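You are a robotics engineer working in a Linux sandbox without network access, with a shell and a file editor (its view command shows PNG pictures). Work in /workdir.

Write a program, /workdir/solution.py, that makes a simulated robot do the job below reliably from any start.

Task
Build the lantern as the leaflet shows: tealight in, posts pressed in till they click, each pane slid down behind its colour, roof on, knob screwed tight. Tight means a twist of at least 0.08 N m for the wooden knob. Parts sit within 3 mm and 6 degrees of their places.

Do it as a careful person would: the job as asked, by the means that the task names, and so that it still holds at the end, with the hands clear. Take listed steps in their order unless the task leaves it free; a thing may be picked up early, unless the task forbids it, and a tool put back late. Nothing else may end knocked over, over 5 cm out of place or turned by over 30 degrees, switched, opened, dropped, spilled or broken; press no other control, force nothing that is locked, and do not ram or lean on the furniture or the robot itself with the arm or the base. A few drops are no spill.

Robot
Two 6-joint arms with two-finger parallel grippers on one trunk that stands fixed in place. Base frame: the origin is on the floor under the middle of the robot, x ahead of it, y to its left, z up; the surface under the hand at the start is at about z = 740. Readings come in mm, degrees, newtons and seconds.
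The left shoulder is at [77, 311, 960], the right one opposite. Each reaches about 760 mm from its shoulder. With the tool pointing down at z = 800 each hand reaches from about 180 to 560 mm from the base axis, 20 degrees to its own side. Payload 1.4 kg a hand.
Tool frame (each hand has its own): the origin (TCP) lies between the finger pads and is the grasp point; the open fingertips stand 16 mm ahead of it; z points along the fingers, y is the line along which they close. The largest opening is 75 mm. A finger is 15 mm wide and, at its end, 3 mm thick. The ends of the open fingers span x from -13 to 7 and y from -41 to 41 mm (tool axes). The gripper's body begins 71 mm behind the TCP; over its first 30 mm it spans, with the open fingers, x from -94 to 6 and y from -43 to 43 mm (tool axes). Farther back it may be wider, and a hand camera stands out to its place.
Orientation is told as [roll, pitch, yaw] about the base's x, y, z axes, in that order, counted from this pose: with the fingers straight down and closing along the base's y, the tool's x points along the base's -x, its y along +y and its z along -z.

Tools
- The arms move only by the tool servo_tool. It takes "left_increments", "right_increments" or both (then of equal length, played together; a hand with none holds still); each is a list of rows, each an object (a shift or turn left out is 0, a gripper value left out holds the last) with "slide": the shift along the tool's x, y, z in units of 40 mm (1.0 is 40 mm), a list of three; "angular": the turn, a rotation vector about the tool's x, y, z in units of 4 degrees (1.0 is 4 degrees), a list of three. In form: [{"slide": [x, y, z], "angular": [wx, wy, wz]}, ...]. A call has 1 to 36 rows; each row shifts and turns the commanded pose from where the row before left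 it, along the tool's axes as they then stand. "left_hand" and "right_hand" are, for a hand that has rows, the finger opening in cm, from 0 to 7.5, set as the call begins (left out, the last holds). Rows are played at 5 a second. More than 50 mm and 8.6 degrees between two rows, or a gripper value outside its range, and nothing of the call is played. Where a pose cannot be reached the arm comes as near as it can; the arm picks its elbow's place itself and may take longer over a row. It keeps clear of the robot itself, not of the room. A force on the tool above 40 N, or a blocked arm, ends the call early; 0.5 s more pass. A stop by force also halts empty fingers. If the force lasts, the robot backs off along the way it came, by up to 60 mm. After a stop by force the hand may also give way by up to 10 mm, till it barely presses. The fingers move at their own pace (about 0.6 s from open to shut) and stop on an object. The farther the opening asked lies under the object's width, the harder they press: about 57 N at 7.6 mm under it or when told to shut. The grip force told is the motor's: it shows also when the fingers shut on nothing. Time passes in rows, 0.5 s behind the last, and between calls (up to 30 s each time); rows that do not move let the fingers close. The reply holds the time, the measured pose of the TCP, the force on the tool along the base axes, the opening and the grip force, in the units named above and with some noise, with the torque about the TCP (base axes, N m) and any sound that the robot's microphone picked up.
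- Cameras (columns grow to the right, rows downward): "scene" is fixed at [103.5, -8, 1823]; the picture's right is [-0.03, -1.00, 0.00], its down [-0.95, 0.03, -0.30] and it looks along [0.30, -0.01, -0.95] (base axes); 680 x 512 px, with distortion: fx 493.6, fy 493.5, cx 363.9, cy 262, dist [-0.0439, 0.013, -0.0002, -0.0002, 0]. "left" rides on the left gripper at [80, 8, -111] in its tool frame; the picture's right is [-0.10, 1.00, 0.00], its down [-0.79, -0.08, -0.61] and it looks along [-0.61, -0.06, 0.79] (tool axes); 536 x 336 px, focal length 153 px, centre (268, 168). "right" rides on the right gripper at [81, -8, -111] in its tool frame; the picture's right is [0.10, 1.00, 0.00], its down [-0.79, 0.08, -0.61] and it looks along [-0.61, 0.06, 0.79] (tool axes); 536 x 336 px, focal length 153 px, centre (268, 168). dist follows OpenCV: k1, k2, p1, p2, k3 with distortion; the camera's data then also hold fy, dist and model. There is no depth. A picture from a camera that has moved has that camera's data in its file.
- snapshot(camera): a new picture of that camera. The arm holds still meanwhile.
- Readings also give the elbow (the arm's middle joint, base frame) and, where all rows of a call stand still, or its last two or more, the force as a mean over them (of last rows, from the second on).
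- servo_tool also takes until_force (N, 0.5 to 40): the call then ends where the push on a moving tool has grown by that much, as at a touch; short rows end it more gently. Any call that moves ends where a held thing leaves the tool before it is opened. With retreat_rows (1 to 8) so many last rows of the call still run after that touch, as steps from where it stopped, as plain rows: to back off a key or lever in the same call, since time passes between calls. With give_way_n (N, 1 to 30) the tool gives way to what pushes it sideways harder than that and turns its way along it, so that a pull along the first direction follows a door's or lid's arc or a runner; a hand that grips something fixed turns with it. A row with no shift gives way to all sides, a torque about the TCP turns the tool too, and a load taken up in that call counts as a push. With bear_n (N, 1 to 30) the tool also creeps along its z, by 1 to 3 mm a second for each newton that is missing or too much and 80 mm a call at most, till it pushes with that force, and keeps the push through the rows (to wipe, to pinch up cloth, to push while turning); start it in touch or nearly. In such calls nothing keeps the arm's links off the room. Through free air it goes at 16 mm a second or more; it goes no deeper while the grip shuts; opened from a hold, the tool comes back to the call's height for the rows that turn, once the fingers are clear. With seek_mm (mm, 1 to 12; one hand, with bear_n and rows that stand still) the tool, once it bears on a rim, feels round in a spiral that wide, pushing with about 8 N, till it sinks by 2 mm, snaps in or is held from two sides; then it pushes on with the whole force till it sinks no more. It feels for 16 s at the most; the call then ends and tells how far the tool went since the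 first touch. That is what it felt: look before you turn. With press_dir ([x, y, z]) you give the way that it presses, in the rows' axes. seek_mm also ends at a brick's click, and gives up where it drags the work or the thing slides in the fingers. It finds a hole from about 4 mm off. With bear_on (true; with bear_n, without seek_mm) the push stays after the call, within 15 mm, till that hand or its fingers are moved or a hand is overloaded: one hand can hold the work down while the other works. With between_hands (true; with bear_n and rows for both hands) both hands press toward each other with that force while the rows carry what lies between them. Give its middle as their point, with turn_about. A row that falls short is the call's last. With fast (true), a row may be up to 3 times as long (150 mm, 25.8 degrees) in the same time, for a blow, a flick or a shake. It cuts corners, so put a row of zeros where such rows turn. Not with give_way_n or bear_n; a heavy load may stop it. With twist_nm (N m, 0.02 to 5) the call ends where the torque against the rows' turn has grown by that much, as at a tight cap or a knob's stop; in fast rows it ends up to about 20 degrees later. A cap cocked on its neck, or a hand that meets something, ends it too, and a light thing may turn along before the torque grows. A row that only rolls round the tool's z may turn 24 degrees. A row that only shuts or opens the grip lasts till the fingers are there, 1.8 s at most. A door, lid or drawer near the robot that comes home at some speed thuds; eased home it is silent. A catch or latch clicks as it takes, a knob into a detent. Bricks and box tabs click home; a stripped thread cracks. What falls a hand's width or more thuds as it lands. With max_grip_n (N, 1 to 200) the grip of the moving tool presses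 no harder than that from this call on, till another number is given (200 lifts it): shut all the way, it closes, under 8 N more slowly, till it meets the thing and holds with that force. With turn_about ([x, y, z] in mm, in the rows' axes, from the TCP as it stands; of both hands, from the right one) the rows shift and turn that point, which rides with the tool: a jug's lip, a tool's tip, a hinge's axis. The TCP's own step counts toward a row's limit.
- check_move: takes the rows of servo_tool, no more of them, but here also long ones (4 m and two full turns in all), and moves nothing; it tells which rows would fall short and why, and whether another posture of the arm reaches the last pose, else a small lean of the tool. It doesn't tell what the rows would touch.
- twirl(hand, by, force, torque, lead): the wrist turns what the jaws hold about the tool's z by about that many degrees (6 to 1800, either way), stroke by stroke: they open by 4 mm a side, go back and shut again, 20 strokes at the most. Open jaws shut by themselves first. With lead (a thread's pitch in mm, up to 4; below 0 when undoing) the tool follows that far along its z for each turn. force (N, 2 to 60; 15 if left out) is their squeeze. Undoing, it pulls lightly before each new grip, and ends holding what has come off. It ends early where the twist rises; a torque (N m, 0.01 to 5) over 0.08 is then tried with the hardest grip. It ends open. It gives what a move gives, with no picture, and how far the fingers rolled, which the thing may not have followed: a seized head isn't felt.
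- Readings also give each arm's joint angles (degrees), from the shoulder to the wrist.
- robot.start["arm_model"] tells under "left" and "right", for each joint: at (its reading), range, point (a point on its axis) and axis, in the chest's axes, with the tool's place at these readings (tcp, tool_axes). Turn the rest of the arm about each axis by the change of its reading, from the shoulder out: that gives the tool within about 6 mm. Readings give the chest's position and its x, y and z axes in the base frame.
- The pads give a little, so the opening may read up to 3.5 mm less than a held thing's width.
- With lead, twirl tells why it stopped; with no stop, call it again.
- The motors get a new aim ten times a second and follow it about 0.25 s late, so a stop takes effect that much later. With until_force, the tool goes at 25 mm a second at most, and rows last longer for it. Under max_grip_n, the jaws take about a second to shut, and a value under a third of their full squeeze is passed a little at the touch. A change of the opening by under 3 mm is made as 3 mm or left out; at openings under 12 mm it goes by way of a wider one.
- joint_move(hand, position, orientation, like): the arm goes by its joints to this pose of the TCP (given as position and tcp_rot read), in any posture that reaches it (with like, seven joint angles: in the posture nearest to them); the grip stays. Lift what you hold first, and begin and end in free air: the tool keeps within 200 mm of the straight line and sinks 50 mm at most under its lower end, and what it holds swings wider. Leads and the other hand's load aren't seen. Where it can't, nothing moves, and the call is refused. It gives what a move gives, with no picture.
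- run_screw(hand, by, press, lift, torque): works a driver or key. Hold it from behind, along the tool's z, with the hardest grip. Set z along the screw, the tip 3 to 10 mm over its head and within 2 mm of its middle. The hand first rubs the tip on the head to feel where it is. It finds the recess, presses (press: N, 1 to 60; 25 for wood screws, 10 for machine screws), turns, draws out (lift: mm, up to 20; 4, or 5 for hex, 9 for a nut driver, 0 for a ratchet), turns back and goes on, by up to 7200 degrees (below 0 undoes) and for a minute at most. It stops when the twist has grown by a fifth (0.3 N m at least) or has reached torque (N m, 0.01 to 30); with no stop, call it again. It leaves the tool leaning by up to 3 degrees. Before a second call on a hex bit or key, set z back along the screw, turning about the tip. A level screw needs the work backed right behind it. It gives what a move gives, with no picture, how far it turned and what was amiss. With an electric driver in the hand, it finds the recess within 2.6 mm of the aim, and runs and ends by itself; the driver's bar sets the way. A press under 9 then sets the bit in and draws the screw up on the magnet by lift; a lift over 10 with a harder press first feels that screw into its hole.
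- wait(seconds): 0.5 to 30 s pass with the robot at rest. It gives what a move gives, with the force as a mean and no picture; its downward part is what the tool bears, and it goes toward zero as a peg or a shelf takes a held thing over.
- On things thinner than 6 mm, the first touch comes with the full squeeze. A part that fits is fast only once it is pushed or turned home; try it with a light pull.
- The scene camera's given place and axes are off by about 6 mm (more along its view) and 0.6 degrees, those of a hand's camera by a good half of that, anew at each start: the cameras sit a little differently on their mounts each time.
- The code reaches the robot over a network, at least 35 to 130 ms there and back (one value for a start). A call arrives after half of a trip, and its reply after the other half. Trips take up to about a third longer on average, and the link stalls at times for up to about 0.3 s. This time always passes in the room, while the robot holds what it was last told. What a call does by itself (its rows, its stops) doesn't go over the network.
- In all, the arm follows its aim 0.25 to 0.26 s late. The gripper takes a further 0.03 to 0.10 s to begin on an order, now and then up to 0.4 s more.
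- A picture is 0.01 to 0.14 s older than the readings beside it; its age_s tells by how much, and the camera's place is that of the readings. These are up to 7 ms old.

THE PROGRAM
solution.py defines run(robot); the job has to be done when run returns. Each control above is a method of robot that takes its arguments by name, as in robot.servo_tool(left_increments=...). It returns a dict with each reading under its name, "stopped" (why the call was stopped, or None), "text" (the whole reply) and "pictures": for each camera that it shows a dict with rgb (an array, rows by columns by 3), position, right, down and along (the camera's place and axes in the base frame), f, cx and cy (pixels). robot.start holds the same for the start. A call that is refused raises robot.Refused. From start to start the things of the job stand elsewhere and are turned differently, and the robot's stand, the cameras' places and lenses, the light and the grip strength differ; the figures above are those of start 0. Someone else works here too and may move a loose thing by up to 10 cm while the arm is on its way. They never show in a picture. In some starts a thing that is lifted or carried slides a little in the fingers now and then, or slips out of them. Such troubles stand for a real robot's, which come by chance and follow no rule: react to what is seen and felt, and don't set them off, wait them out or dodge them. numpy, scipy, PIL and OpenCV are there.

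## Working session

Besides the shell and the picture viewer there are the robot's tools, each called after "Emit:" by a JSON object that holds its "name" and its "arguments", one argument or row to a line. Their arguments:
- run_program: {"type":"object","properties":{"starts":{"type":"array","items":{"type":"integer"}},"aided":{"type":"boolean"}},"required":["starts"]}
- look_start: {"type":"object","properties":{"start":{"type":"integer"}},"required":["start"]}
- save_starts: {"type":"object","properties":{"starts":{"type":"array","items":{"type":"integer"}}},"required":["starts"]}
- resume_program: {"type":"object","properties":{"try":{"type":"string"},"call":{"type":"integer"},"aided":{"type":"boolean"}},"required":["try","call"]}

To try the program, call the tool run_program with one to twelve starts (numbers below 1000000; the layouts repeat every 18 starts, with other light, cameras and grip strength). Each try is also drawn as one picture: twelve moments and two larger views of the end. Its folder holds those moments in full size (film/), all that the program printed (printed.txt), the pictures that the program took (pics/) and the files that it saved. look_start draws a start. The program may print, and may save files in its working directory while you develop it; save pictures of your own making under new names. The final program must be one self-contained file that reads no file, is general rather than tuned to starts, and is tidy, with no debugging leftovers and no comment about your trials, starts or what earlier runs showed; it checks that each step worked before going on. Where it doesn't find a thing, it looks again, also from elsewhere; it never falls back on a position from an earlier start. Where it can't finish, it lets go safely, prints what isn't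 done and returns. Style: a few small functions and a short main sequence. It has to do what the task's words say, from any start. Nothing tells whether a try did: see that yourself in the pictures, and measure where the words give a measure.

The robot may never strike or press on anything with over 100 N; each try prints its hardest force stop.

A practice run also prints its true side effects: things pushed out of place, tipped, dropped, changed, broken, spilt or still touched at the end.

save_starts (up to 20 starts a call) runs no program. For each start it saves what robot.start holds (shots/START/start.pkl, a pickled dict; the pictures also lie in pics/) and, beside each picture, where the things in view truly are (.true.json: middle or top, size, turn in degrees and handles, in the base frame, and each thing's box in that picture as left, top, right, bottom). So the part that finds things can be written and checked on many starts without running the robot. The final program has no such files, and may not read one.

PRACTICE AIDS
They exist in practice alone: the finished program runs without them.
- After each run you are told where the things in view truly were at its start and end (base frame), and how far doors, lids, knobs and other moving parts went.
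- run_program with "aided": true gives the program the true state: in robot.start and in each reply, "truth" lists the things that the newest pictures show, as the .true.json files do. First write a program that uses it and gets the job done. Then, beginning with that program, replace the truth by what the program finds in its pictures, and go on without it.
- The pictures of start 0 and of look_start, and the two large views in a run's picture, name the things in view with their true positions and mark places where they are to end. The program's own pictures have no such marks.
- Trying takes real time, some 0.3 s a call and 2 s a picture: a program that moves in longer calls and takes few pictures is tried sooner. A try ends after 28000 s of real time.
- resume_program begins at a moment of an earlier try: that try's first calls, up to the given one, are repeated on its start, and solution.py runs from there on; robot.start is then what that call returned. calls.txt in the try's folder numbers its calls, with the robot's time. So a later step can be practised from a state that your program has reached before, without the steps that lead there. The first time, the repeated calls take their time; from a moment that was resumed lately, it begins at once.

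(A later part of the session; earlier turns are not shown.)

```bash
cd /workdir/src; cat b_vis.py c_kit.py
```

```text
# ------------------------------------------------------------------ shapes and pictures

# Each material's red, green and blue, and how far its hue and its brightness may stray.
COLOURS = {name: np.array(values) for name, values in dict(
    red=(145, 35, 27, .15, .8), green=(43, 105, 52, .10, .8), blue=(38, 58, 125, .12, .8),
    yellow=(175, 137, 20, .09, .7), slate=(92, 92, 90, .05, .7), inlay=(205, 165, 100, .05, .5),
    wood=(150, 116, 75, .05, .6), shaded_wood=(110, 85, 55, .06, 1.1),
    walnut=(48, 33, 22, .09, .75), shaded_walnut=(36, 24, 15, .10, 1.0),
    brass=(120, 85, 26, .075, .9), copper=(125, 76, 27, .085, .9), wax=(185, 152, 58, .055, .8),
    finger=(38, 36, 33, .07, .75)).items()}


def edge_samples(hull, step):
    """Along a convex hull's edges: place, step to the next sample and the normals of the two faces."""
    for face, others in enumerate(hull.neighbors):
        for corner, other in enumerate(others):
            n1, n2 = hull.equations[[face, other], :3]
            if face < other and n1 @ n2 < 0.9999:
                a, b = hull.points[np.delete(hull.simplices[face], corner)]
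                n = min(int(np.ceil(norm(b - a) / step - 0.07)), 50)
                yield from (np.concatenate([a + (b - a) * (k + .5) / n, (b - a) / n, n1, n2]) for k in range(n))


class Shape:
    """Convex pieces (points, colour, kind) with samples along their edges.

    A "body" shows its outline and hides what is behind it; a "patch" is flat paint,
    a "line" a thin painted line, and a "block" only hides and stands in the way.
    """

    def __init__(self, *pieces, step=3.0, glare=0.0, plain=False, swell=0.3):
        self.solids, drawn, rim = [], [], []
        self.swell = swell      # by about this many pixels, blur and shine may set its outline off all round
        self.plain = plain      # all of one colour: no edge shows against the shape itself
        self.glare = glare      # a shiny face that is seen more flatly than this only mirrors the room
        for points, colour, kind in pieces:
            solid = kind in ("body", "block")
            hull = ConvexHull(points if solid else np.vstack([points, points + [0, 0, 0.01]]))
            samples = list(edge_samples(hull, step))
            if solid:
                self.solids.append(np.unique(hull.equations.round(4), axis=0))
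                rim += [*points, *[s[:3] for s in samples[::2]]]
            if kind != "block":
                drawn += [np.r_[s, points.mean(0), COLOURS[colour], kind == "line"] for s in samples]
        drawn, self.rim = np.reshape(drawn, (-1, 21)), np.array(rim)
        self.point, self.along, self.n1, self.n2, self.inside = np.split(drawn[:, :15], 5, axis=1)
        self.colour, self.line = drawn[:, 15:20], drawn[:, 20] > 0
        self.middle, self.size = (self.rim.max(0) + self.rim.min(0)) / 2, np.ptp(self.rim, axis=0)

    def hides(self, eye, points):
        """Which points lie behind this shape, seen from the eye (all in the shape's frame)."""
        hidden, end = np.zeros(len(points), bool), 1 - 3 / norm(points - eye)
        for planes in self.solids:
            rate = (points - eye) @ planes[:, :3].T + 1e-9
            t = -(planes[:, :3] @ eye + planes[:, 3] + 0.05) / rate
            hidden |= np.where(rate < 0, t, 0).max(1).clip(0) < np.minimum(np.where(rate > 0, t, 1).min(1), end)
        return hidden

    def distance(self, points, far=60.0):
        """About how near the nearest of the points comes; below 0 it is inside."""
        points = points[(np.abs(points - self.middle) < self.size / 2 + far).all(1)]
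        if not len(points):
            return far
        return min((points @ planes[:, :3].T + planes[:, 3]).max(1).min() for planes in self.solids)


def clearance(a, A, b, B):
    """The gap between shape a at pose A and shape b at pose B."""
    return min(b.distance(apply(inv(B) @ A, a.rim)), a.distance(apply(inv(A) @ B, b.rim)))


def likeness(rgb, colour):
    """1 where a pixel has this material's hue, in light or shade; towards 0 elsewhere."""
    total, wanted = rgb.sum(-1) + 15, colour[..., :3].sum(-1) + 15
    hue = norm((rgb + 5) / total[..., None] - (colour[..., :3] + 5) / wanted[..., None])
    return 1 / (1 + (hue / colour[..., 3]) ** 4 + (np.log(total / wanted) / colour[..., 4]) ** 4)


class View:
    """One picture of a hand's camera: "read" is the camera's pose as told, T its true pose in the kit's frame."""

    def __init__(self, picture, gain=1.0):
        self.rgb = (picture["rgb"] * gain).astype(np.float32)
        self.light = ((self.rgb / 255 + 0.055) / 1.055) ** 2.4
        self.f, self.centre = picture["f"], np.array([picture["cx"], picture["cy"]]) - 0.5
        axes = np.array([picture["right"], picture["down"], picture["along"]]).T
        self.read = pose(Rotation.from_matrix(axes).as_matrix(), picture["position"])
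        self.T, self.blockers, self.maps = self.read, [], {}

    def pixels(self, points):
        return points[..., :2] / np.maximum(points[..., 2:], 1.0) * self.f + self.centre

    def sample(self, image, uv):
        flat = uv.reshape(-1, uv.shape[-2], 2).astype(np.float32)
        out = cv2.remap(image, flat[..., 0], flat[..., 1], cv2.INTER_LINEAR, borderMode=cv2.BORDER_REPLICATE)
        return out.reshape(uv.shape[:-1] + image.shape[2:])

    def like(self, colour):
        """The picture's likeness to a material, a little blurred."""
        if tuple(colour) not in self.maps:
            self.maps[tuple(colour)] = cv2.GaussianBlur(likeness(self.rgb, colour).astype(np.float32), (0, 0), 1)
        return self.maps[tuple(colour)]

    def shows(self, points, but=None):
        """Which points (camera frame) are in the picture and not behind a known thing."""
        uv = self.pixels(points)
        seen = (points[:, 2] > 20) & (uv > 3).all(1) & (uv < np.array(self.rgb.shape[1::-1]) - 4).all(1)
        for owner, shape, T in self.blockers:
            if owner is not but and seen.any():
                back = inv(T)
                seen[seen] = ~shape.hides(back[:3, 3], apply(back, points[seen]))
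        return seen

    def mask(self, points):
        """Look for no edges in front of these points (kit frame)."""
        points = apply(inv(self.T), points)
        self.blockers.append((self, Shape((np.vstack([0.2 * points, 0.3 * points]), None, "block")), np.eye(4)))

    def outline(self, shape, T, owner):
        """The shape's visible outline samples at pose T (camera frame): index, inward normal, weight."""
        eye = inv(T)[:3, 3]
        ray = unit(shape.point - eye)
        index = np.flatnonzero(((ray * shape.n1).sum(1) + shape.glare) * ((ray * shape.n2).sum(1) + shape.glare) < 0)
        index = index[self.shows(apply(T, shape.point[index]), owner) & ~shape.hides(eye, shape.point[index])]
        if shape.plain:
            across = unit(np.cross(ray[index], shape.along[index]))
            across *= np.sign((across * (shape.point - shape.inside)[index]).sum(1))[:, None]
            index = index[~shape.hides(eye, eye + 3 * (shape.point[index] + across - eye))]
        point, along = apply(T, shape.point[index]), shape.along[index] @ T[:3, :3].T
        step = self.pixels(point + along / 2) - self.pixels(point - along / 2)
        normal = unit(step[:, ::-1] * [1, -1])
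        inward = self.pixels(point + unit(apply(T, shape.inside[index]) - point)) - self.pixels(point)
        return index, normal * np.sign((normal * inward).sum(1))[:, None], np.minimum(norm(step) / 3, 1)

    def edges(self, uv, normal, colour, line, reach):
        """How far along each normal the piece's edge lies, and how clearly it shows (0 to 1)."""
        s = np.arange(-reach - 2.5, reach + 2.51, 0.5)
        at = uv[:, None] + s[:, None] * normal[:, None]
        light, like = self.sample(self.light, at), likeness(self.sample(self.rgb, at), colour[:, None])
        level = light[:, 4:-4]
        step = norm(light[:, 6:-2] - light[:, 2:-6])
        ridge = (level - (light[:, 7:-1] + light[:, 1:-7]) / 2).sum(2)
        size = np.where(line[:, None], ridge, step)
        fits = np.where(line[:, None], 1, like[:, 8:] * (1 - 0.8 * like[:, :-8]))
        score = (fits * np.clip(size / (norm(level) + 0.01), 0, 0.5) * np.exp(-.5 * (s[4:-4] / reach) ** 2))[:, 1:-1]
        score *= (size[:, 1:-1] >= size[:, :-2]) & (size[:, 1:-1] >= size[:, 2:])
        k, i = score.argmax(1) + 1, np.arange(len(uv))
        a, b, c = size[i, k - 1], size[i, k], size[i, k + 1]
        offset = s[k + 4] + 0.25 * np.clip((a - c) / np.minimum(a - 2 * b + c, -1e-9), -1, 1)
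        return offset, np.clip((score.max(1) - 0.03) / 0.15, 0, 1)


def fit(terms, prior, x, reaches=(4, 3, 2, 1.5, 1.5), doubt=0.0):
    """Move parameters x until the outlines lie on the pictures' edges.

    terms(x) lists (view, shape, pose in the camera, owner); prior is the covariance of x.
    One more parameter lets all outlines swell or shrink a little.
    Returns x, its covariance and the share of the outline that was found, less a little for an unlikely x.
    """
    known, x = np.linalg.inv(block_diag(prior, terms(x)[0][1].swell ** 2)), np.r_[x, 0]
    for reach in reaches:
        moved = [terms(x[:-1] + 0.01 * e) for e in np.eye(len(prior))]
        rows = [np.zeros((0, len(x) + 3))]
        for n, (view, shape, T, owner) in enumerate(terms(x[:-1])):
            index, normal, weight = view.outline(shape, T, owner)
            if len(index):
                point = shape.point[index]
                uv = view.pixels(apply(T, point))
                offset, clear = view.edges(uv, normal, shape.colour[index], shape.line[index], reach)
                slope = [((view.pixels(apply(m[n][2], point)) - uv) * normal).sum(1) / 0.01 for m in moved]
                filled = ~shape.line[index]
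                rows.append(np.c_[offset - x[-1] * filled, clear, weight, np.array(slope).T, filled])
        rows = np.vstack(rows)
        (offset, clear, weight), J, dx = rows[:, :3].T, rows[:, 3:], np.zeros(len(x))
        for scale in (2, 1.5, 1, 1, 1, 1):
            w = clear * weight / (1 + ((offset - J @ dx) / (scale * reach / 4.5)) ** 2) / 0.5 ** 2
            information = J.T @ (J * w[:, None]) + known
            dx = np.linalg.solve(information, J.T @ (w * offset) - known @ x)
        x = x + dx
    found = weight * np.minimum(1.3 * clear, 1) * (np.abs(offset - J @ dx) < 0.8)
    share = found.sum() / (weight.sum() + 3) - max(x @ known @ x - 6, 0) * doubt
    return x[:-1], np.linalg.inv(information)[:-1, :-1], share


def search(view, shape, T, candidates, owner):
    """How well each candidate pose (camera frame, turned much like T) has the shape's colours inside its outline."""
    index, normal, weight = view.outline(shape, T, owner)
    keep = np.flatnonzero(~shape.line[index])
    keep = keep[::1 + len(keep) // 150]
    index, normal, weight = index[keep], normal[keep], weight[keep]
    uv = view.pixels(shape.point[index] @ candidates[:, :3, :3].transpose(0, 2, 1) + candidates[:, None, :3, 3])
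    score = np.zeros(len(candidates))
    for colour in np.unique(shape.colour[index], axis=0):
        own = (shape.colour[index] == colour).all(1)
        inside, outside = (view.sample(view.like(colour), uv[:, own] + side * normal[own]) for side in (2, -2))
        score += (inside - outside).clip(0) @ weight[own]
    return score / (weight.sum() + 3)


# ------------------------------------------------------------------ the kit and the hand
# The kit's frame stays with the board. Its origin is the middle of the lantern base's top as first seen;
# z is up and x points away from the robot.

TABLE_HEIGHT = 740.0                # about, in the robot's frame
BOARD_TOP, TABLE_TOP = -20.0, -29.0
SOCKET = 44.15                      # the posts stand at +-SOCKET in x and y
BAR = 57.3                          # the middle of a colour bar
PANE_COLOURS = ("red", "green", "blue", "yellow")
POST_RACK = [(68.0, 135.0 + 60 * k) for k in range(4)]
PANE_RACK = [(55.2, -160.0), (55.2, -270.0), (-45.0, -165.0), (-45.0, -275.0)]

BOARD = Shape((box([0, 0.5, -24.5], [209.7, 800, 9]), "shaded_wood", "body"),
              (box([0, 0.5, BOARD_TOP], [209.7, 800, 0]), "wood", "patch"),
              (box([68.2, 226, -13.9], [35.7, 221, 12.2]), "walnut", "body"),
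              *[(box([x, y, -12.2], [19.6, 79.5, 15.6]), "walnut", "body") for x, y in PANE_RACK])
# What the hands keep off: the table, the leaflet behind the board and the room beyond the board's left end.
SURROUNDINGS = Shape(
    (box([0, 0, TABLE_TOP - 30], [1400, 1800, 60]), None, "block"),
    (np.vstack([box([255, 40, TABLE_TOP], [250, 420, 0]), box([340, 40, 240], [80, 420, 0])]), None, "block"),
    (box([-50, 650, 0], [360, 290, 80]), None, "block"))
# The robot's own trunk and the platform that its arms stand on, in the robot's frame.
TRUNK = Shape((box([0, 0, 1000], [220, 800, 800]), None, "block"), (box([10, 0, 850], [300, 850, 60]), None, "block"))
MOTOR = Shape((lathe((34, -35), (34, 35), n=12), None, "block"), step=12)      # one of the wrist's two


def base_shape(sides):
    """The slate base; sides names its colour bars counter-clockwise from +x."""
    pieces = [(box([0, 0, -10], [136, 136, 20]), "slate", "body"), (lathe((22.8, 0.2), n=48), "inlay", "line")]
    for k, colour in enumerate(sides):
        pieces += [(apply(spin(90 * k), box([BAR, 0, 0.2], [16, 60, 0])), colour, "patch"),
                   (apply(spin(90 * k), box([SOCKET, SOCKET, 0.2], [14, 14, 0])), "inlay", "line")]
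    return Shape(*pieces)


def ground(points):
    """The height of the base, the board or the table under these points."""
    off = np.abs(points[..., :2])
    return np.select([(off < 68).all(-1), (off < BOARD.size[:2] / 2).all(-1)], [0, BOARD_TOP], TABLE_TOP)


@dataclass
class Kind:
    """How one kind of part looks and is handled; poses are in the part's frame, with z along its axis."""
    shape: Shape
    colour: str
    symmetry: float     # it looks the same after this turn about its axis
    rests: list         # the attitudes in which it may be found
    grips: list         # the tool's poses for holding it, the better ones first
    width: float        # the fingers' opening as they hold it
    opening: float      # and as they come and go
    squeeze: float      # N
    entry: float        # this high above its place it first meets it
    lift: float = 36.0  # the fingers come and go straight up, by this much
    tilt: float = 2.0   # how far it may lean at rest
    spare: tuple = ()   # more grips, which only serve to move it about while it lies


def turned(step, end, attitude=np.eye(4)):
    return [spin(a) @ attitude for a in np.arange(0, end, step)]


def across(heights, back):
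    """Grips across a lying part at these points of its axis, with the TCP so far short of it."""
    return [tool(0, lean, (0, 0, z)) @ shift(z=-back) @ spin(roll)
            for z in heights for lean in (90, 65, 115, 45, 135) for roll in (0, 180)]


TEALIGHT = Kind(
    Shape((lathe((19.5, 0), (19.5, 14.5)), "wax", "block"), (lathe((18.9, 14.6), n=32), "wax", "patch"), swell=1),
    "wax", 20, [np.eye(4)], [tool(0, 25, (-5, 0, 23)), tool(0, 12, (-2, 0, 23)), tool(0, 35, (-7, 0, 22.4))],
    width=38, opening=62, squeeze=15, entry=5, tilt=12)
POST = Kind(
    Shape((box([0, 0, 50], [16, 16, 100]), "brass", "body"),
          (box([0, 0, -4], [10, 10, 8]), "brass", "body"), plain=True),
    "brass", 90, turned(15, 360, pitch(90)),
    [tool(0, lean, (-2, 0, 68)) for lean in (50, 40, 60)]
    + [tool(0, lean, (-10, 0, z)) @ spin(roll) for roll in (0, 180) for lean, z in ((65, 72), (78, 78), (90, 86))],
    width=15.3, opening=30, squeeze=200, entry=9, lift=56, spare=across((50, 75, 25), 11))
PANES = {colour: Kind(
    Shape((box([0, 0, 49], [3, 78, 98]), colour, "body"), glare=0.12),
    colour, 180, turned(15, 360, pitch(90)),
    [tool(90, lean, (0, y, z))
     for lean, y, z in ((35, 0, 72), (43, 6, 72), (57, 15, 80), (27, -3, 72), (63, 15.5, 86), (18, -8, 72))],
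    width=2.1, opening=30, squeeze=200, entry=100, lift=50) for colour in PANE_COLOURS}
ROOF = Kind(
    Shape((np.vstack([box([0, 0, 3.5], [114, 114, 7]), box([0, 0, 29], [34, 34, 0])]), "copper", "body"),
          (lathe((15, 29), (15, 47)), "copper", "body"),
          (lathe((2.5, 47), (2.5, 57), n=8), "copper", "block"), glare=0.28),
    "copper", 90, turned(10, 90),
    [spin(yaw) @ tool(0, 50, (-4, 0, 44)) for yaw in (0, 20, -20, 45)],
    width=28.6, opening=55, squeeze=200, entry=6)
KNOB = Kind(
    Shape((lathe((13, 0), (13, 14)), "shaded_walnut", "body"),
          (lathe(*[(13 * np.cos(a), 21 + 13 * np.sin(a)) for a in np.radians(range(-30, 90, 15))]),
           "shaded_walnut", "body"), plain=True),
    "walnut", 15, [np.eye(4)] + turned(15, 360, pitch(90)),
    [tool(0, 40, (-3, 0, 19.5)), tool(0, 60, (-6, 0, 14)), tool(0, 75, (-6, 0, 12)), tool(0, 88, (-6, 0, 11)),
     tool(0, 90, (-6, 0, 19)) @ spin(180), tool(0, 88, (-12, 0, 13)), tool(0, 90, (-12, 0, 17)) @ spin(180)],
    width=25, opening=39, squeeze=30, entry=3, spare=across([21], 7))

# A finger's cross-sections: z, front x, back x, inner y and outer y (beyond half the opening).
FINGER = np.array([[15.5, 5.1, -5.3, 0.1, 3.1], [5, 5.5, -14.8, 0.1, 4.4], [-6, 5.9, -23.7, 0.3, 5.7],
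                   [-23, 7.1, -38.1, 1.2, 10.2], [-40, 7, -52.1, 2, 17.9], [-60, 8, -72, 2.5, 24.5],
                   [-71, 8, -92, 2.5, 25]])


def finger_pieces(opening, kind, grow=0.0, sections=FINGER):
    cuts = np.array([[[front + grow, inner - grow, z], [front + grow, outer + grow, z],
                      [back - grow, inner - grow, z], [back - grow, inner + grow + .5, z]]
                     for z, front, back, inner, outer in sections]) + [0, opening / 2, grow]
    return [(np.vstack(pair) * [1, side, 1], "finger", kind) for side in (1, -1) for pair in zip(cuts, cuts[1:])]


@lru_cache(None)
def hand_shape(opening, camera_side=0):
    """The hand as it hides things from its own camera or, with that camera and its stalk, as it takes up room."""
    body = [box([-44, 0, -86], [104, 100, 42]), box([-45, 0, -180], [76, 76, 160])]
    if camera_side:
        camera = np.array([86.7, 8.7 * camera_side, -119.7])
        body += [apply(pitch(-37.7), box(0, 28)) + camera, np.vstack([box(camera, 14), box([-20, 0, -130], 14)])]
    fingers = finger_pieces(opening, "block", 0 if camera_side else 1.5)
    return Shape(*fingers, *[(points, None, "block") for points in body], step=5)
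```

```bash
cd /workdir; ls runs | tail -14; for s in 100 103 104; do echo "=== $s"; grep -v "^ *\(look\|sink\|  \)" runs/063_start$s/printed.txt | cut -c1-170 | tail -45; done
```

```text
062_start264
062_start271
063_start100
063_start101
063_start102
063_start103
063_start104
063_start105
063_start106
063_start107
063_start108
063_start109
063_start216
063_start235
=== 100
[222 332s]     look l 71 0.79 jump [ 0.   0.1  0.1 -0.   0.  -0. ] base [-0.   0.1 -0.2]
[222 332s]    spot post 71 True [ 67.5 258.8   0.3   0.3  96.2   1.9] [79.9 73.7 72.7 75.8 73.2 77.2 78.9 48.7]
[223 337s]     swing l [101.4 240.4  61.8] yaw 60 lean 25 lag [-1.2 -1.3  0.5]
[224 337s]     look l 72 0.88 jump [-0.1 -0.2 -0.1  0.   0.  -0. ] base [-0.   0.1 -0.2]
[224 337s]    spot post 72 False [ 67.5 258.8   0.3   0.3  96.2   1.9] [50.4 59.  53.8 64.9 59.5 53.  25.4]
[225 341s]     swing l [ -7.  257.7 156. ] yaw 0 lean 25 lag [ 0.5 -0.1 -0.9]
[226 341s]     look l 73 0.80 jump [ 0.1 -0.1  0.1 -0.   0.   0. ] base [ 0.1  0.1 -0.1]
[226 341s]    spot post 73 True [ 53.8 259.9  15.5   0.1 115.2  -0.2] [54.7 51.  60.  39.3 56.3 33.  69.9 36.7]
[227 346s]     swing l [ 96.1 256.3  67.3] yaw 90 lean 10 lag [ 0.8 -0.4  2.3]
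[228 346s]     look l 74 0.81 jump [ 0.  -0.  -0.1 -0.   0.   0. ] base [ 0.1  0.1 -0.1]
[228 346s]    spot post 74 True [ 54.  260.   15.6  -3.  115.9   1.4] [74.7 67.4 40.7 58.3 54.1 28.5 80.4]
[228 346s]   plan post inf  cpu 66
no grip takes the post to its place; trying again
[231 354s]     swing l [ 52.6 265.3 129. ] yaw 0 lean 10 lag [-0.5  0.7 -0.7]
[232 354s]     look l 75 0.79 jump [-0.   0.1 -0.  -0.   0.  -0. ] base [-0.   0.  -0.2]
[232 354s]    spot post 75 True [ 66.5 258.6   1.7  -6.7  96.8  -4.8] [77.1 68.2 76.8 70.4 75.7 70.6 73.7 49. ]
[233 359s]     swing l [100.3 241.1  62.8] yaw 59 lean 25 lag [-1.3 -0.   0.7]
[234 359s]     look l 76 0.87 jump [-0.  0.  0. -0.  0. -0.] base [-0.   0.  -0.2]
[234 359s]    spot post 76 False [ 66.5 258.6   1.7  -6.7  96.8  -4.8] [52.7 50.1 47.6 57.1 55.3 39.2 40.3]
[235 363s]     swing l [ -8.6 257.7 155.7] yaw 0 lean 25 lag [-1.1 -0.  -1. ]
[236 363s]     look l 77 0.79 jump [ 0.  -0.2  0.1  0.   0.   0. ] base [ 0.   0.1 -0. ]
[236 363s]    spot post 77 True [ 53.3 260.1  15.3  -0.1 115.5  -0.5] [46.6 52.6 40.8 40.7 38.  59.8 69.9 34.7]
[237 369s]     swing l [ 94.4 255.5  65.5] yaw 90 lean 10 lag [-0.3 -1.3  0.9]
[238 369s]     look l 78 0.81 jump [ 0.  0. -0. -0.  0.  0.] base [ 0.   0.1 -0. ]
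[238 369s]    spot post 78 True [ 53.3 260.7  15.4  -2.5 115.1   1. ] [73.1 74.  38.5 42.3 40.2 37.5 80.9]
[238 369s]   plan post inf  cpu 73
no grip takes the post to its place; trying again
[241 376s]     swing l [ 52.7 266.1 130.3] yaw 0 lean 10 lag [0.  1.2 0.2]
[242 376s]     look l 79 0.78 jump [-0.2  0.1 -0.2 -0.  -0.  -0. ] base [ 0.1  0.  -0.2]
[242 376s]    spot post 79 True [ 63.5 259.3   8.3  -2.1 105.8  -0.9] [66.8 78.5 70.8 67.2 32.1 39.9 77.5 45.9]
[243 381s]     swing l [ 96.  241.9  63.7] yaw 60 lean 25 lag [-1.2  0.2  2.1]
[244 381s]     look l 80 0.92 jump [-0.   0.  -0.3  0.   0.  -0. ] base [ 0.1  0.  -0.2]
[244 381s]    spot post 80 False [ 63.5 259.3   8.3  -2.1 105.8  -0.9] [50.9 48.  61.1 60.5 42.6 60.4 58.8]
[245 385s]     swing l [ -8.8 259.  156.3] yaw 0 lean 25 lag [-1.3  1.3 -0.5]
[246 385s]     look l 81 0.79 jump [-0. -0. -0. -0. -0. -0.] base [ 0.1  0.1 -0.1]
[246 385s]    spot post 81 True [ 53.3 259.8  15.5   0.  115.1  -0.4] [53.2 52.  56.9 43.1 57.7 60.1 71.2 34.6]
[247 390s]     swing l [ 94.5 254.3  64.7] yaw 90 lean 10 lag [-0.3 -2.1 -0.4]
[248 390s]     look l 82 0.84 jump [ 0.1  0.2  0.1 -0.   0.   0. ] base [ 0.1  0.1 -0.1]
[248 390s]    spot post 82 True [ 54.  260.2  16.   -2.9 115.2   1.1] [65.9 71.5 36.3 36.7 39.7 29.9 78.3]
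[248 390s]   plan post inf  cpu 79
no grip takes the post to its place; trying again
Stopped, as the post could not be fitted. Not fitted: post, post, yellow pane, green pane, red pane, blue pane, roof, knob.
[249 398s]     swing l [-70.8 190.6 199.6] yaw -65 lean 56 lag [-0.8  0.6 -0.4]
[250 400s]     fingers l 0 -> 0.0 42.4
[250 400s] END cpu 80 wall 451 
=== 103
[404 580s]     swing lack 0.38 2 [ -21.8 -228.9  105.6]
[405 583s]     swing r [ -20.8 -229.4  144.6] yaw -18 lean 9 lag [ 1.  -0.4 -1.1]
[406 586s]     swing r [-142.2 -332.3  118.8] yaw -1 lean 10 lag [-1.   0.4 -1.3]
[407 586s]     look r 146 0.78 jump [-0.3  0.2  0.2  0.   0.  -0. ] base [ 0.5  0.1 -0.1]
[407 586s]    spot post 146 True [  34.7 -145.6   -9.6  102.    28.3 -112.8] [52.7 57.7 44.9 55.8 53.4 44.8  0.   8.1]
[407 586s]     swing lack 0.81 2 [ -45.3 -229.3   97.1]
[407 586s]     swing lack 0.50 3 [ -21.  -195.7  101.6]
[407 586s]     swing lack 0.24 3 [ -13.8 -186.3  103.6]
[407 586s]     swing lack 0.84 3 [ -32.  -189.4   97.3]
[407 586s]     swing lack 0.40 3 [ -20.8 -181.9  102.3]
[407 586s]     swing lack 0.27 3 [ -14.2 -206.5   97.7]
[407 586s]     swing lack 0.85 3 [ -35.3 -182.4   97.1]
[407 586s]     swing lack 0.61 3 [ -26.3 -170.1   94.9]
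[408 591s]     swing r [ -18.9 -224.1  239. ] yaw -40 lean 12 lag [-0.1  0.6  1.3]
[409 592s]     swing r [  -4.2 -168.    71.4] yaw -59 lean 10 lag [1.  0.4 1.2]
[410 592s]     look r 147 0.86 jump [ 0.2 -0.1  0.1  0.   0.  -0. ] base [ 0.6  0.2 -0.1]
[410 592s]    spot post 147 True [ -26.2 -205.4  -12.1   70.5   69.5  -67.4] [66.2 67.7 74.9 68.3 63.4 62.6  4.4]
[410 592s]   plan post inf  cpu 162
no grip takes the post to its place; trying again
[413 600s]     swing r [ -67.9 -255.   126.3] yaw -0 lean 10 lag [-0.8 -0.8 -0.6]
[414 600s]     look r 148 0.80 jump [ 0.1  0.1 -0.   0.   0.  -0. ] base [ 0.5  0.3 -0.1]
[414 600s]    spot post 148 True [  14.6 -138.6    2.5  -69.4   68.4   70.3] [46.1 80.3 79.2 49.4 36.  35.4  2.9 13.1]
[415 603s]     swing r [ 12.4 -92.2  79.3] yaw 0 lean 10 lag [0.6 0.7 1.5]
[416 603s]     look r 149 0.80 jump [ 0.2  0.3 -0.1 -0.  -0.  -0.1] base [0.4 0.1 0. ]
[416 603s]    spot post 149 False [  14.6 -138.6    2.5  -69.4   68.4   70.3] [31.8 31.   8.9 10.4 14.8 10.8  0.7]
[417 607s]     swing r [ -33.2 -343.8  118.8] yaw -0 lean 10 lag [-2.  -1.1 -1.2]
[418 607s]     look r 150 0.80 jump [ 0.1 -0.4  0.1  0.   0.   0. ] base [0.3 0.2 0.1]
[418 607s]    spot post 150 False None [65.1 55.5 54.8 46.4 50.5 21.3  0.   0. ]
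[419 609s]     swing r [ -41.2 -443.7  120.4] yaw -0 lean 10 lag [-0.1 -0.9  0.6]
[420 609s]     look r 151 0.68 jump [ 0.1  0.  -0.1 -0.   0.  -0. ] base [0.2 0.2 0.1]
[420 609s]    spot post 151 False None [26.6 40.  26.5 28.9 27.  21.8  4.3  0. ]
[421 612s]     swing r [ -62.3 -222.9  119.1] yaw 0 lean 10 lag [-1.  -0.1 -0.9]
[422 612s]     look r 152 0.78 jump [-0.   0.2  0.  -0.  -0.  -0. ] base [0.4 0.3 0.1]
[422 612s]    spot post 152 True [  14.8 -160.5    2.9  -69.6   69.2   69.2] [77.6 38.5 35.2 51.4 31.7 27.1  3.1  7.7]
[422 612s]     swing lack 0.31 2 [ -23.6 -180.3  107.2]
[423 615s]     swing r [ -23.4 -179.6  147.9] yaw 1 lean 10 lag [0.2 0.8 0.7]
[424 616s]     swing r [  12.9 -114.7   77.9] yaw 0 lean 10 lag [0.3 0.  0.4]
[425 616s]     look r 153 0.82 jump [ 0.1  0.1 -0.  -0.  -0.  -0. ] base [0.3 0.2 0.1]
[425 616s]    spot post 153 True [  -5.2 -228.   -12.5  -69.6   69.4   68.6] [74.9 74.9 41.2 39.8 82.  77.7  1.8]
[425 616s]   plan post inf  cpu 170
no grip takes the post to its place; trying again
Stopped, as the post could not be fitted. Not fitted: post, yellow pane, green pane, red pane, blue pane, roof, knob.
[426 622s]     swing r [ -70.  -190.3  198.3] yaw 65 lean 56 lag [ 0.1 -0.3 -1.9]
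[427 623s]     fingers r 0 -> 0.0 18.6
[427 623s] END cpu 171 wall 746 
=== 104
[592 1106s]     look r 213 0.72 jump [-0.  -0.7 -0.1  0.  -0.   0. ] base [0.1 0.1 0.1]
[592 1106s]    spot post 213 False [ 62.7 126.2   5.4 -15.  100.2  15. ] [57.6 53.9 40.  51.5 35.6 44.2 14.3]
[593 1110s]     swing r [ -68.3 -190.   199.9] yaw 65 lean 56 lag [ 1.6 -0.1 -0.1]
[594 1112s]     fingers r 0 -> 0.0 0.0
[595 1114s]     swing l [ 48.5 144.1 109.6] yaw -30 lean 26 lag [ 0.1 -0.6  1.8]
[596 1114s]     look l 214 0.78 jump [-0.   0.6 -0.3  0.  -0.1 -0. ] base [-0.   0.1 -0. ]
[596 1114s]    spot post 214 False None [52.6 54.6 67.4 69.7 63.8 64.6  7.   7. ]
[597 1116s]     swing l [ 48.5 144.  109.3] yaw -30 lean 26 lag [ 0.1 -0.7  1.5]
[598 1116s]     look l 215 0.80 jump [ 0.1  0.3 -0.2 -0.  -0.  -0.1] base [-0.1  0.1 -0.1]
[598 1116s]    spot post 215 True [ 171.8  114.9  -15.7 -115.5   19.3  134.1] [59.4 68.3 59.  65.9 65.9 65.8  6.6  6.6]
[599 1119s]     swing l [112.7 132.9  56.1] yaw -30 lean 25 lag [ 0.2 -1.5  1.5]
[600 1119s]     look l 216 0.77 jump [-0.1 -0.  -0.  -0.  -0.   0. ] base [-0.  -0.  -0.1]
[600 1119s]    spot post 216 True [ 170.9  111.4  -13.5 -118.    23.   131. ] [75.9 76.  67.1 35.8 65.2 70.  66.3]
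[600 1119s]   plan post inf  cpu 319
[601 1125s]     swing l [102.7 126.5  59.8] yaw -13 lean 21 lag [ 0.9 -0.2  1.3]
[602 1125s]     look l 217 0.77 jump [ 0.7  1.3  0.7 -0.1 -0.1 -0.1] base [-0.   0.3 -0.1]
[602 1125s]      confirm post [217] 0.39 (0.13 0.39) moved [ 1.   4.1  0.7  1.7 -0.8  6.9] | est [127.2 125.4  -8.9] true [111. 131.  17.] tilt 69
[604 1126s]     look l 218 0.78 jump [-0.   0.4  0.2  0.  -0.  -0. ] base [-0.   0.4 -0.2]
[604 1126s]      confirm post [218] 0.38 (0.16 0.38) moved [ 1.1  3.3  0.8  1.3 -0.4  6.3] | est [127.3 124.5  -8.8] true [111. 131.  17.] tilt 69
[606 1128s]     look l 219 0.74 jump [-0.2  0.2 -0.3 -0.  -0.  -0. ] base [-0.1  0.3 -0.1]
[606 1128s]      confirm post [219] 0.48 (0.18 0.48) moved [-5.5  0.4 -2.4 -2.1  0.6 10.8] | est [120.7 121.6 -12. ] true [ 89. 128.   1.] tilt 94
[609 1131s]     settled [ 1.1 -0.5  1.4] [0.1 0.1 0.3] lag [ 1.5 -0.9  1.5]
[610 1133s]     fingers l 0 -> 15.4 57.2
[612 1135s]     look l 220 0.77 jump [-0.1 -0.3 -0.  -0.  -0.   0. ] base [-0.1  0.3 -0.1]
[612 1135s]      watch post [220] 0.61 (0.34 0.61) moved [ 16.   -0.6 -17.   -0.    3.4  -0.3] | est [ 98.7 121.2  51.6] true [ 87. 121.  55.] tilt 96
[612 1135s]     swing lack 0.78 2 [-38.8 181.5  41.6]
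[612 1135s]     swing lack 0.32 3 [ 55.  144.9  71.2]
[612 1135s]     swing lack 0.10 3 [ 46.9 148.5  91.8]
[613 1139s]     swing l [-90.  182.   79.8] yaw -57 lean 17 lag [-1.2  0.5 -1.8]
[614 1141s]     swing l [-170.5  204.3   18.1] yaw -90 lean 28 lag [-0.9  1.4 -1.1]
[615 1141s]     look l 221 0.51 jump [-0.9  1.2  0.5  0.3 -0.2  0.3] base [-0.1  0.3 -0.1]
[615 1141s]      watch post [221] 0.75 (0.75 0.73) moved [ 0.3 -0.3 -0.2 -0.1  0.3 -0.4] | est [-169.4  201.    13.6] true [-170.  212.   16.] tilt 88
[617 1143s]     look l 222 0.38 jump [-0.3 -0.1 -0.6 -0.   0.1  0. ] base [-0.   0.4 -0.1]
[617 1143s]      watch post [222] 0.72 (0.72 0.69) moved [ 0.2 -0.3 -0.1 -0.1  0.3 -0.3] | est [-169.8  201.8   -4.4] true [-170.  212.   -2.] tilt 88
[619 1145s]     settled [0.1 0.  0.2] [-0.2 -0.  -0.1] lag [-0.6  1.  -0.4]
[620 1146s]       sink [-0.2  0.1 12.7] [-0.   0.3  0. ] lag [-0.8  1.1  0.6] limit 5.4 F [-2.1 -0.6  0.3] [ 0.1  0.4 -0.3] -8.3] true [-170.  211.   -7.] tilt 87
[621 1147s]       sink [-0.1  0.4  8.9] [ 0.   0.4 -0.1] lag [-0.8  1.5  0.3] limit 5.4 F [0.3 0.2 1.8] [ 0.4  0.4 -0.3] 12.1] true [-169.  212.  -10.] tilt 87
[622 1148s]       sink [-0.3 -0.1  5.1] [-0.2 -0.2  0. ] lag [-1.1  1.3 -0.2] limit 5.4 F [0.6 0.2 2.4] [ 0.1  0.2 -0.2] 16.1] true [-169.  212.  -14.] tilt 87
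[623 1149s]       sink [-0.7 -1.   3.8] [-0.1  0.2  0.1] lag [-1.8  0.3  2.1] limit 5.4 F [-4.1  2.7 16.1] [ 0.3  0.1 -0.4] 17.3] true [-169.  212.  -15.] tilt 87
[624 1151s]       sink [-0.4 -0.8  3.6] [-0.7  0.6  0.4] lag [-2.3 -0.1  4.9] limit 5.4 F [-4.7  4.8 26.5] [ 0.5 -0.5 -1. ] 18. ] true [-169.  212.  -15.] tilt 86
[626 1154s]     fingers l 30 -> 30.4 0.1
Stopped, as the post could not be fitted. Not fitted: post, post, post, post, yellow pane, green pane, red pane, blue pane, roof, knob.
[628 1158s]     swing l [-69.  190.6 197.5] yaw -65 lean 55 lag [ 1.   0.7 -2.5]
[629 1160s]     fingers l 0 -> 0.0 39.3
[629 1160s] END cpu 324 wall 1149 
```

```bash
cd /workdir; cat src/z_dev.py | head -150; cat src/lv.py
```

```text
# ------------------------------------------------------------------ development aids
import pickle, time, sys, traceback
np.set_printoptions(precision=1, suppress=True, linewidth=220)
CALLS = []
LOG, STATE = [], dict(n=0, bench=None, cpu=time.process_time(), wall=time.time())
class Counted:
    def __init__(self, robot):
        self.robot, self.start, self.Refused = robot, robot.start, robot.Refused
        STATE["truth"] = robot.start.get("truth")
    def __getattr__(self, name):
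        f = getattr(self.robot, name)
        def call(**kw):
            STATE["n"] += 1
            if STATE.get("t", 0) > 1600: raise RuntimeError("too long")
            r = f(**kw)
            if "t" in r: STATE["t"] = r["t"]
            if r.get("truth"): STATE["truth"] = r["truth"]
            s = [l for l in r["text"].split("\n") if "heard" in l or "out of reach" in l]
            if s or r.get("stopped"): say("   !!", r.get("stopped") or "", s)
            return r
        return call
def say(*a):
    print("[%d %.0fs]" % (STATE["n"], STATE.get("t", 0)), *a)
def short(T):
    return None if T is None else gap(np.eye(4), T)
def wrap(owner, name, after=None, before=None):
    f = owner[name] if isinstance(owner, dict) else getattr(owner, name)
    def g(*a, **k):
        if before: before(*a, **k)
        r = f(*a, **k)
        if after: after(r, *a, **k)
        return r
    owner.__setitem__(name, g) if isinstance(owner, dict) else setattr(owner, name, g)
G = globals()
def _snap(view, arm):
    view.index = len(LOG)
    LOG.append(dict(side=arm.side, rgb=view.rgb.clip(0, 255).astype(np.uint8), read=view.read, T=view.read, n=STATE["n"], marks=[], f=view.f, truth=STATE.get("truth"),
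                    width=arm.width, q=arm.q, reading=arm.reading, gain=np.median(arm.gains or [1], axis=0)))
wrap(Arm, "snapshot", _snap)
def _preloc(arm, view): STATE["before"] = arm.T
def _loc(view, arm, _):
    LOG[view.index].update(T=view.T, found=view.found, tool=arm.T, mount=arm.mount, frame=arm.bench.frame, blockers=[(getattr(o, "name", None) or o.side, getattr(o, "width", None), T) for o, s, T in view.blockers])
    say("    look", arm.side[0], view.index, "%.2f" % view.found, "jump", gap(STATE["before"], arm.T), "base", short(arm.bench.base.T)[[0, 1, 5]])
wrap(Arm, "locate", _loc, _preloc)
def _match(r, views, part, T, spread, frame=None):
    caller = sys._getframe(2).f_code.co_name
    for v in views: LOG[v.index]["marks"].append(dict(name=part.name, T0=T, T=r[1], found=r[0], caller=caller, spread=spread, frame=frame))
    fr = shift(*apply(T, part.shape.middle)) if frame is None else frame
    if part.name == "base": say("     base?", "%.2f" % r[0], short(r[1])[[0, 1, 5]])
    if caller == "at_home": say("    ", caller, part.name, [v.index for v in views], "%.2f ()" % r[0], "moved", short(inv(fr) @ r[1] @ inv(T) @ fr), true_of(part, r[1]))
def true_of(part, T):
    truth = STATE.get("truth") or []
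    if "base0" not in STATE:
        for t in truth:
            if t["name"] == "lantern board": STATE["base0"] = np.array([*t["centre"][:2], 769.])
            if t["name"] == "blue glass pane" and "base0" not in STATE and t["centre"][2] < 800: STATE["base0"] = np.array(t["centre"]) - [57, -160, 29]
    mid = apply(T, part.shape.middle)
    c = [(norm(np.array(t["centre"]) - STATE["base0"] - mid), k) for k, t in enumerate(truth) if part.name.split()[0] in t["name"] and "centre" in t and "base0" in STATE]
    if not c: return ""
    t = truth[min(c)[1]]
    return "| est %s true %s tilt %s" % (mid, np.array(t["centre"]) - STATE["base0"], t["tilt"])
wrap(G, "match", _match)
def _recheck(r, views, part, T, spread, wide, frame=None):
    fr = shift(*apply(T, part.shape.middle)) if frame is None else frame
    say("    ", sys._getframe(2).f_code.co_name, part.name, [v.index for v in views], "%.2f" % r[0], "(%.2f %.2f)" % tuple(m["found"] for m in LOG[views[0].index]["marks"][-2:]), "moved", short(inv(fr) @ r[1] @ inv(T) @ fr), true_of(part, r[1]))
wrap(G, "recheck", _recheck)
wrap(G, "spot", lambda r, view, part, likely, least: say("   spot", part.name, view.index, r, short(part.local), np.array([m["found"] for m in LOG[view.index]["marks"]]) * 100))
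wrap(Arm, "find_fingers", lambda r, arm, views: say("fingers", arm.side, r, gap(arm.given_mount, arm.mount)[:3]))
def _yl(T):
    z, y = T[:3, 2], T[:3, 1]
    return "yaw %.0f lean %.0f" % (np.degrees(np.arctan2(-y[0], y[1])), np.degrees(np.arctan2(z[0] * y[1] - z[1] * y[0], -z[2])))
wrap(Arm, "scout", lambda r, arm, stops: r[-1].max() > .1 and say("    swing lack %.2f" % r[-1].max(), len(stops), r[2][r[-1].argmax()][:3, 3]))
wrap(G, "plan", lambda r, arm, part, s, t: sys._getframe(2).f_code.co_name != "install" or say("  plan", part.name, "%.1f" % r[0], "" if r[1] is None else _yl(r[2] @ r[1]) + " -> " + _yl(r[3] @ r[1]), "cpu %.0f" % (time.process_time() - STATE["cpu"])))
wrap(Arm, "swing", lambda r, arm, q: say("    swing", arm.side[0], arm.T[:3, 3], _yl(arm.T), "lag", (arm.reading - arm.command)[:3, 3]))
wrap(Arm, "fingers", lambda r, arm, o, **k: say("    fingers", arm.side[0], o, "->", arm.width, arm.reply[arm.side + "_grip_force"]))
wrap(Arm, "settle", lambda r, arm, goal, *a: say("    settled", arm.T[:3, 3] - goal[:3, 3], gap(goal, arm.T)[3:], "lag", (arm.reading - arm.command)[:3, 3]))
def _play(r, arm, *a, **k):
    f = sys._getframe(2)
    CALLS.append(dict(n=STATE["n"], side=arm.side, by=f.f_code.co_name, command=arm.command, reading=arm.reading, q=arm.q, J=arm.kin.forward(arm.q)[1], T=arm.T,
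                      force=arm.reply[arm.side + "_wrist_force"], torque=arm.reply[arm.side + "_wrist_torque"]))
    if f.f_code.co_name in ("sink", "press"):
        part, target = f.f_locals.get("part") or f.f_locals["post"], f.f_locals["target"]
        say("     ", f.f_code.co_name, part.T[:3, 3] - target[:3, 3], short(part.T @ inv(target))[3:], "lag", (arm.reading - arm.command)[:3, 3], "limit %.1f" % f.f_locals.get("limit", 0), "F", np.array(arm.reply[arm.side + "_wrist_force"]), gap(arm.command, arm.reading)[3:], true_of(part, part.T)[-38:] if part.kind is POST else "")
    if "twist_nm" in k:
        say("      stroke", arm.T[:3, 3], _yl(arm.T), "lag", (arm.reading - arm.command)[:3, 3], "M", arm.reply[arm.side + "_wrist_torque"], arm.width)
wrap(Arm, "play", _play)
def checkpoint(name):
    class P(pickle.Pickler):
        def persistent_id(self, o):
            if isinstance(o, Counted): return "robot"
            if isinstance(o, type) and o.__name__ in G and o.__module__ == Part.__module__ and o.__name__ not in ("Rotation", "ConvexHull"): return o.__name__
            return NAMED.get(id(o))
    P(open(f"cp_{name}.pkl", "wb")).dump((STATE["n"], STATE["bench"]))
NAMED = {id(eval(e)): e for k in ["TEALIGHT", "POST", "ROOF", "KNOB"] + ["PANES['%s']" % c for c in PANE_COLOURS] for e in (k, k + ".shape")}
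def restore(robot, path):
    class U(pickle.Unpickler):
        def persistent_load(self, k): return robot if k == "robot" else eval(k, G)
    STATE["n"], bench = U(open(path, "rb")).load()
    for arm in bench.left, bench.right:
        arm.clicked = False; arm.kin.range[2, 0] = 20; arm.kin.easy = arm.kin.range + [12, -12]
    bench.board.shape, bench.base.shape = BOARD, base_shape(["yellow", "green", "red", "blue"])
    return bench
def _begin(arm, part, *a):
    STATE["bench"] = arm.bench
    k = arm.bench.parts.index(part)
    say("=====", part.name, k); checkpoint(STATE["n"])
wrap(G, "insist", None, _begin)
_run = run
def run(robot):
    robot = Counted(robot)
    if RESUME:
        G["survey"], real = lambda b: None, Bench
        restored = restore(robot, RESUME)
        G["Bench"] = type("Bench", (real,), dict(__new__=lambda c, r: restored))
    try:
        _run(robot)
    except Exception:
        print(traceback.format_exc())
    finally:
        say("END cpu %.0f wall %.0f" % (time.process_time() - STATE["cpu"], time.time() - STATE["wall"]), "\n" + " " * 1800)
        pickle.dump(LOG, open("log.pkl", "wb"))
        pickle.dump(CALLS, open("calls.pkl", "wb"))
"""lv.py RUN scale cols idx...  : logged pictures with the fitted outlines"""
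import sys, pickle, glob
exec(''.join(open(f).read() for f in sorted(glob.glob('/workdir/src/[a-g]_*.py'))))
np.set_printoptions(precision=1,suppress=True,linewidth=200)
def kind_of(name):
    return PANES[name.split()[0]] if 'pane' in name else dict(tealight=TEALIGHT,post=POST,roof=ROOF,knob=KNOB)[name]
SIDES=['yellow','green','red','blue']; BASE=base_shape(SIDES)
def shape_of(name,width=None):
    return hand_shape(round(width)) if name in('left','right') else BOARD if name=='board' else BASE if name=='base' else kind_of(name).shape
def loadlog(run): return pickle.load(open(glob.glob('/workdir/runs/%s*/log.pkl'%run)[0],'rb'))
def logged(e):
    v=View(dict(rgb=e['rgb'],f=e['f'],cx=268,cy=168,right=[1,0,0],down=[0,1,0],along=[0,0,1],position=[0,0,0])); v.T=e['T']; v.read=e['read']; v.found=e.get('found')
    v.blockers=[(sys.intern(n),shape_of(n,w),T) for n,w,T in e.get('blockers',[])]
    return v
def canvas(view, sc=3):
    return cv2.resize(view.rgb.clip(0, 255).astype(np.uint8), None, fx=sc, fy=sc, interpolation=cv2.INTER_CUBIC)
def draw(im, view, shape, T, owner=None, col=(255, 0, 255)):
    sc = im.shape[1] / view.rgb.shape[1]
    index, normal, weight = view.outline(shape, T, owner)
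    for u in view.pixels(apply(T, shape.point[index])):
        x, y = np.round((u + .5) * sc - 1).astype(int)
        im[max(y, 0):y + 2, max(x, 0):x + 2] = col
    return im
def save(ims,cols=1,name='a'):
    ims=list(ims)
    while len(ims)%cols: ims.append(ims[0]*0)
    cv2.imwrite(f'/workdir/tmp/{name}.png',np.vstack([np.hstack(ims[i:i+cols]) for i in range(0,len(ims),cols)])[...,::-1])
def render(e,i,sc,crop=None,marks=True):
    v=logged(e); im=canvas(v,sc)
    if marks:
        for n,s,T in v.blockers:
            if n in('board','base'): draw(im,v,s,T,n,(0,255,255))
    txt=''
    if e['marks']:
        m=max(e['marks'],key=lambda m:m['found']); v.blockers=[b for b in v.blockers if b[0]!=m['name'] or b[0]=='post' and norm(b[2][:3,3]-(inv(v.T)@m['T0'])[:3,3])>15]
        if marks: draw(im,v,shape_of(m['name']),inv(v.T)@m['T'],None)
        txt='%s %.2f'%(m['name'],m['found'])
    if crop:
        c=v.pixels(apply(inv(v.T)@m['T'],shape_of(m['name']).middle)) if e['marks'] else np.array([268,168])
        x,y=(np.clip(c,[crop,crop],[536-crop,336-crop])*sc).astype(int); r=int(crop*sc); im=np.ascontiguousarray(im[y-r:y+r,x-r:x+r])
    cv2.putText(im,'%d %s %s'%(i,e['side'][0],txt),(5,20),0,.6,(255,255,0),2)
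    return im
if __name__=='__main__' and sys.argv[0].endswith('lv.py'):
    import os
    log=loadlog(sys.argv[1]); crop=int(os.environ.get('CROP',0))
    save([render(log[int(i)],int(i),float(sys.argv[2]),crop,not os.environ.get('RAW')) for i in sys.argv[4:]],int(sys.argv[3]))
```

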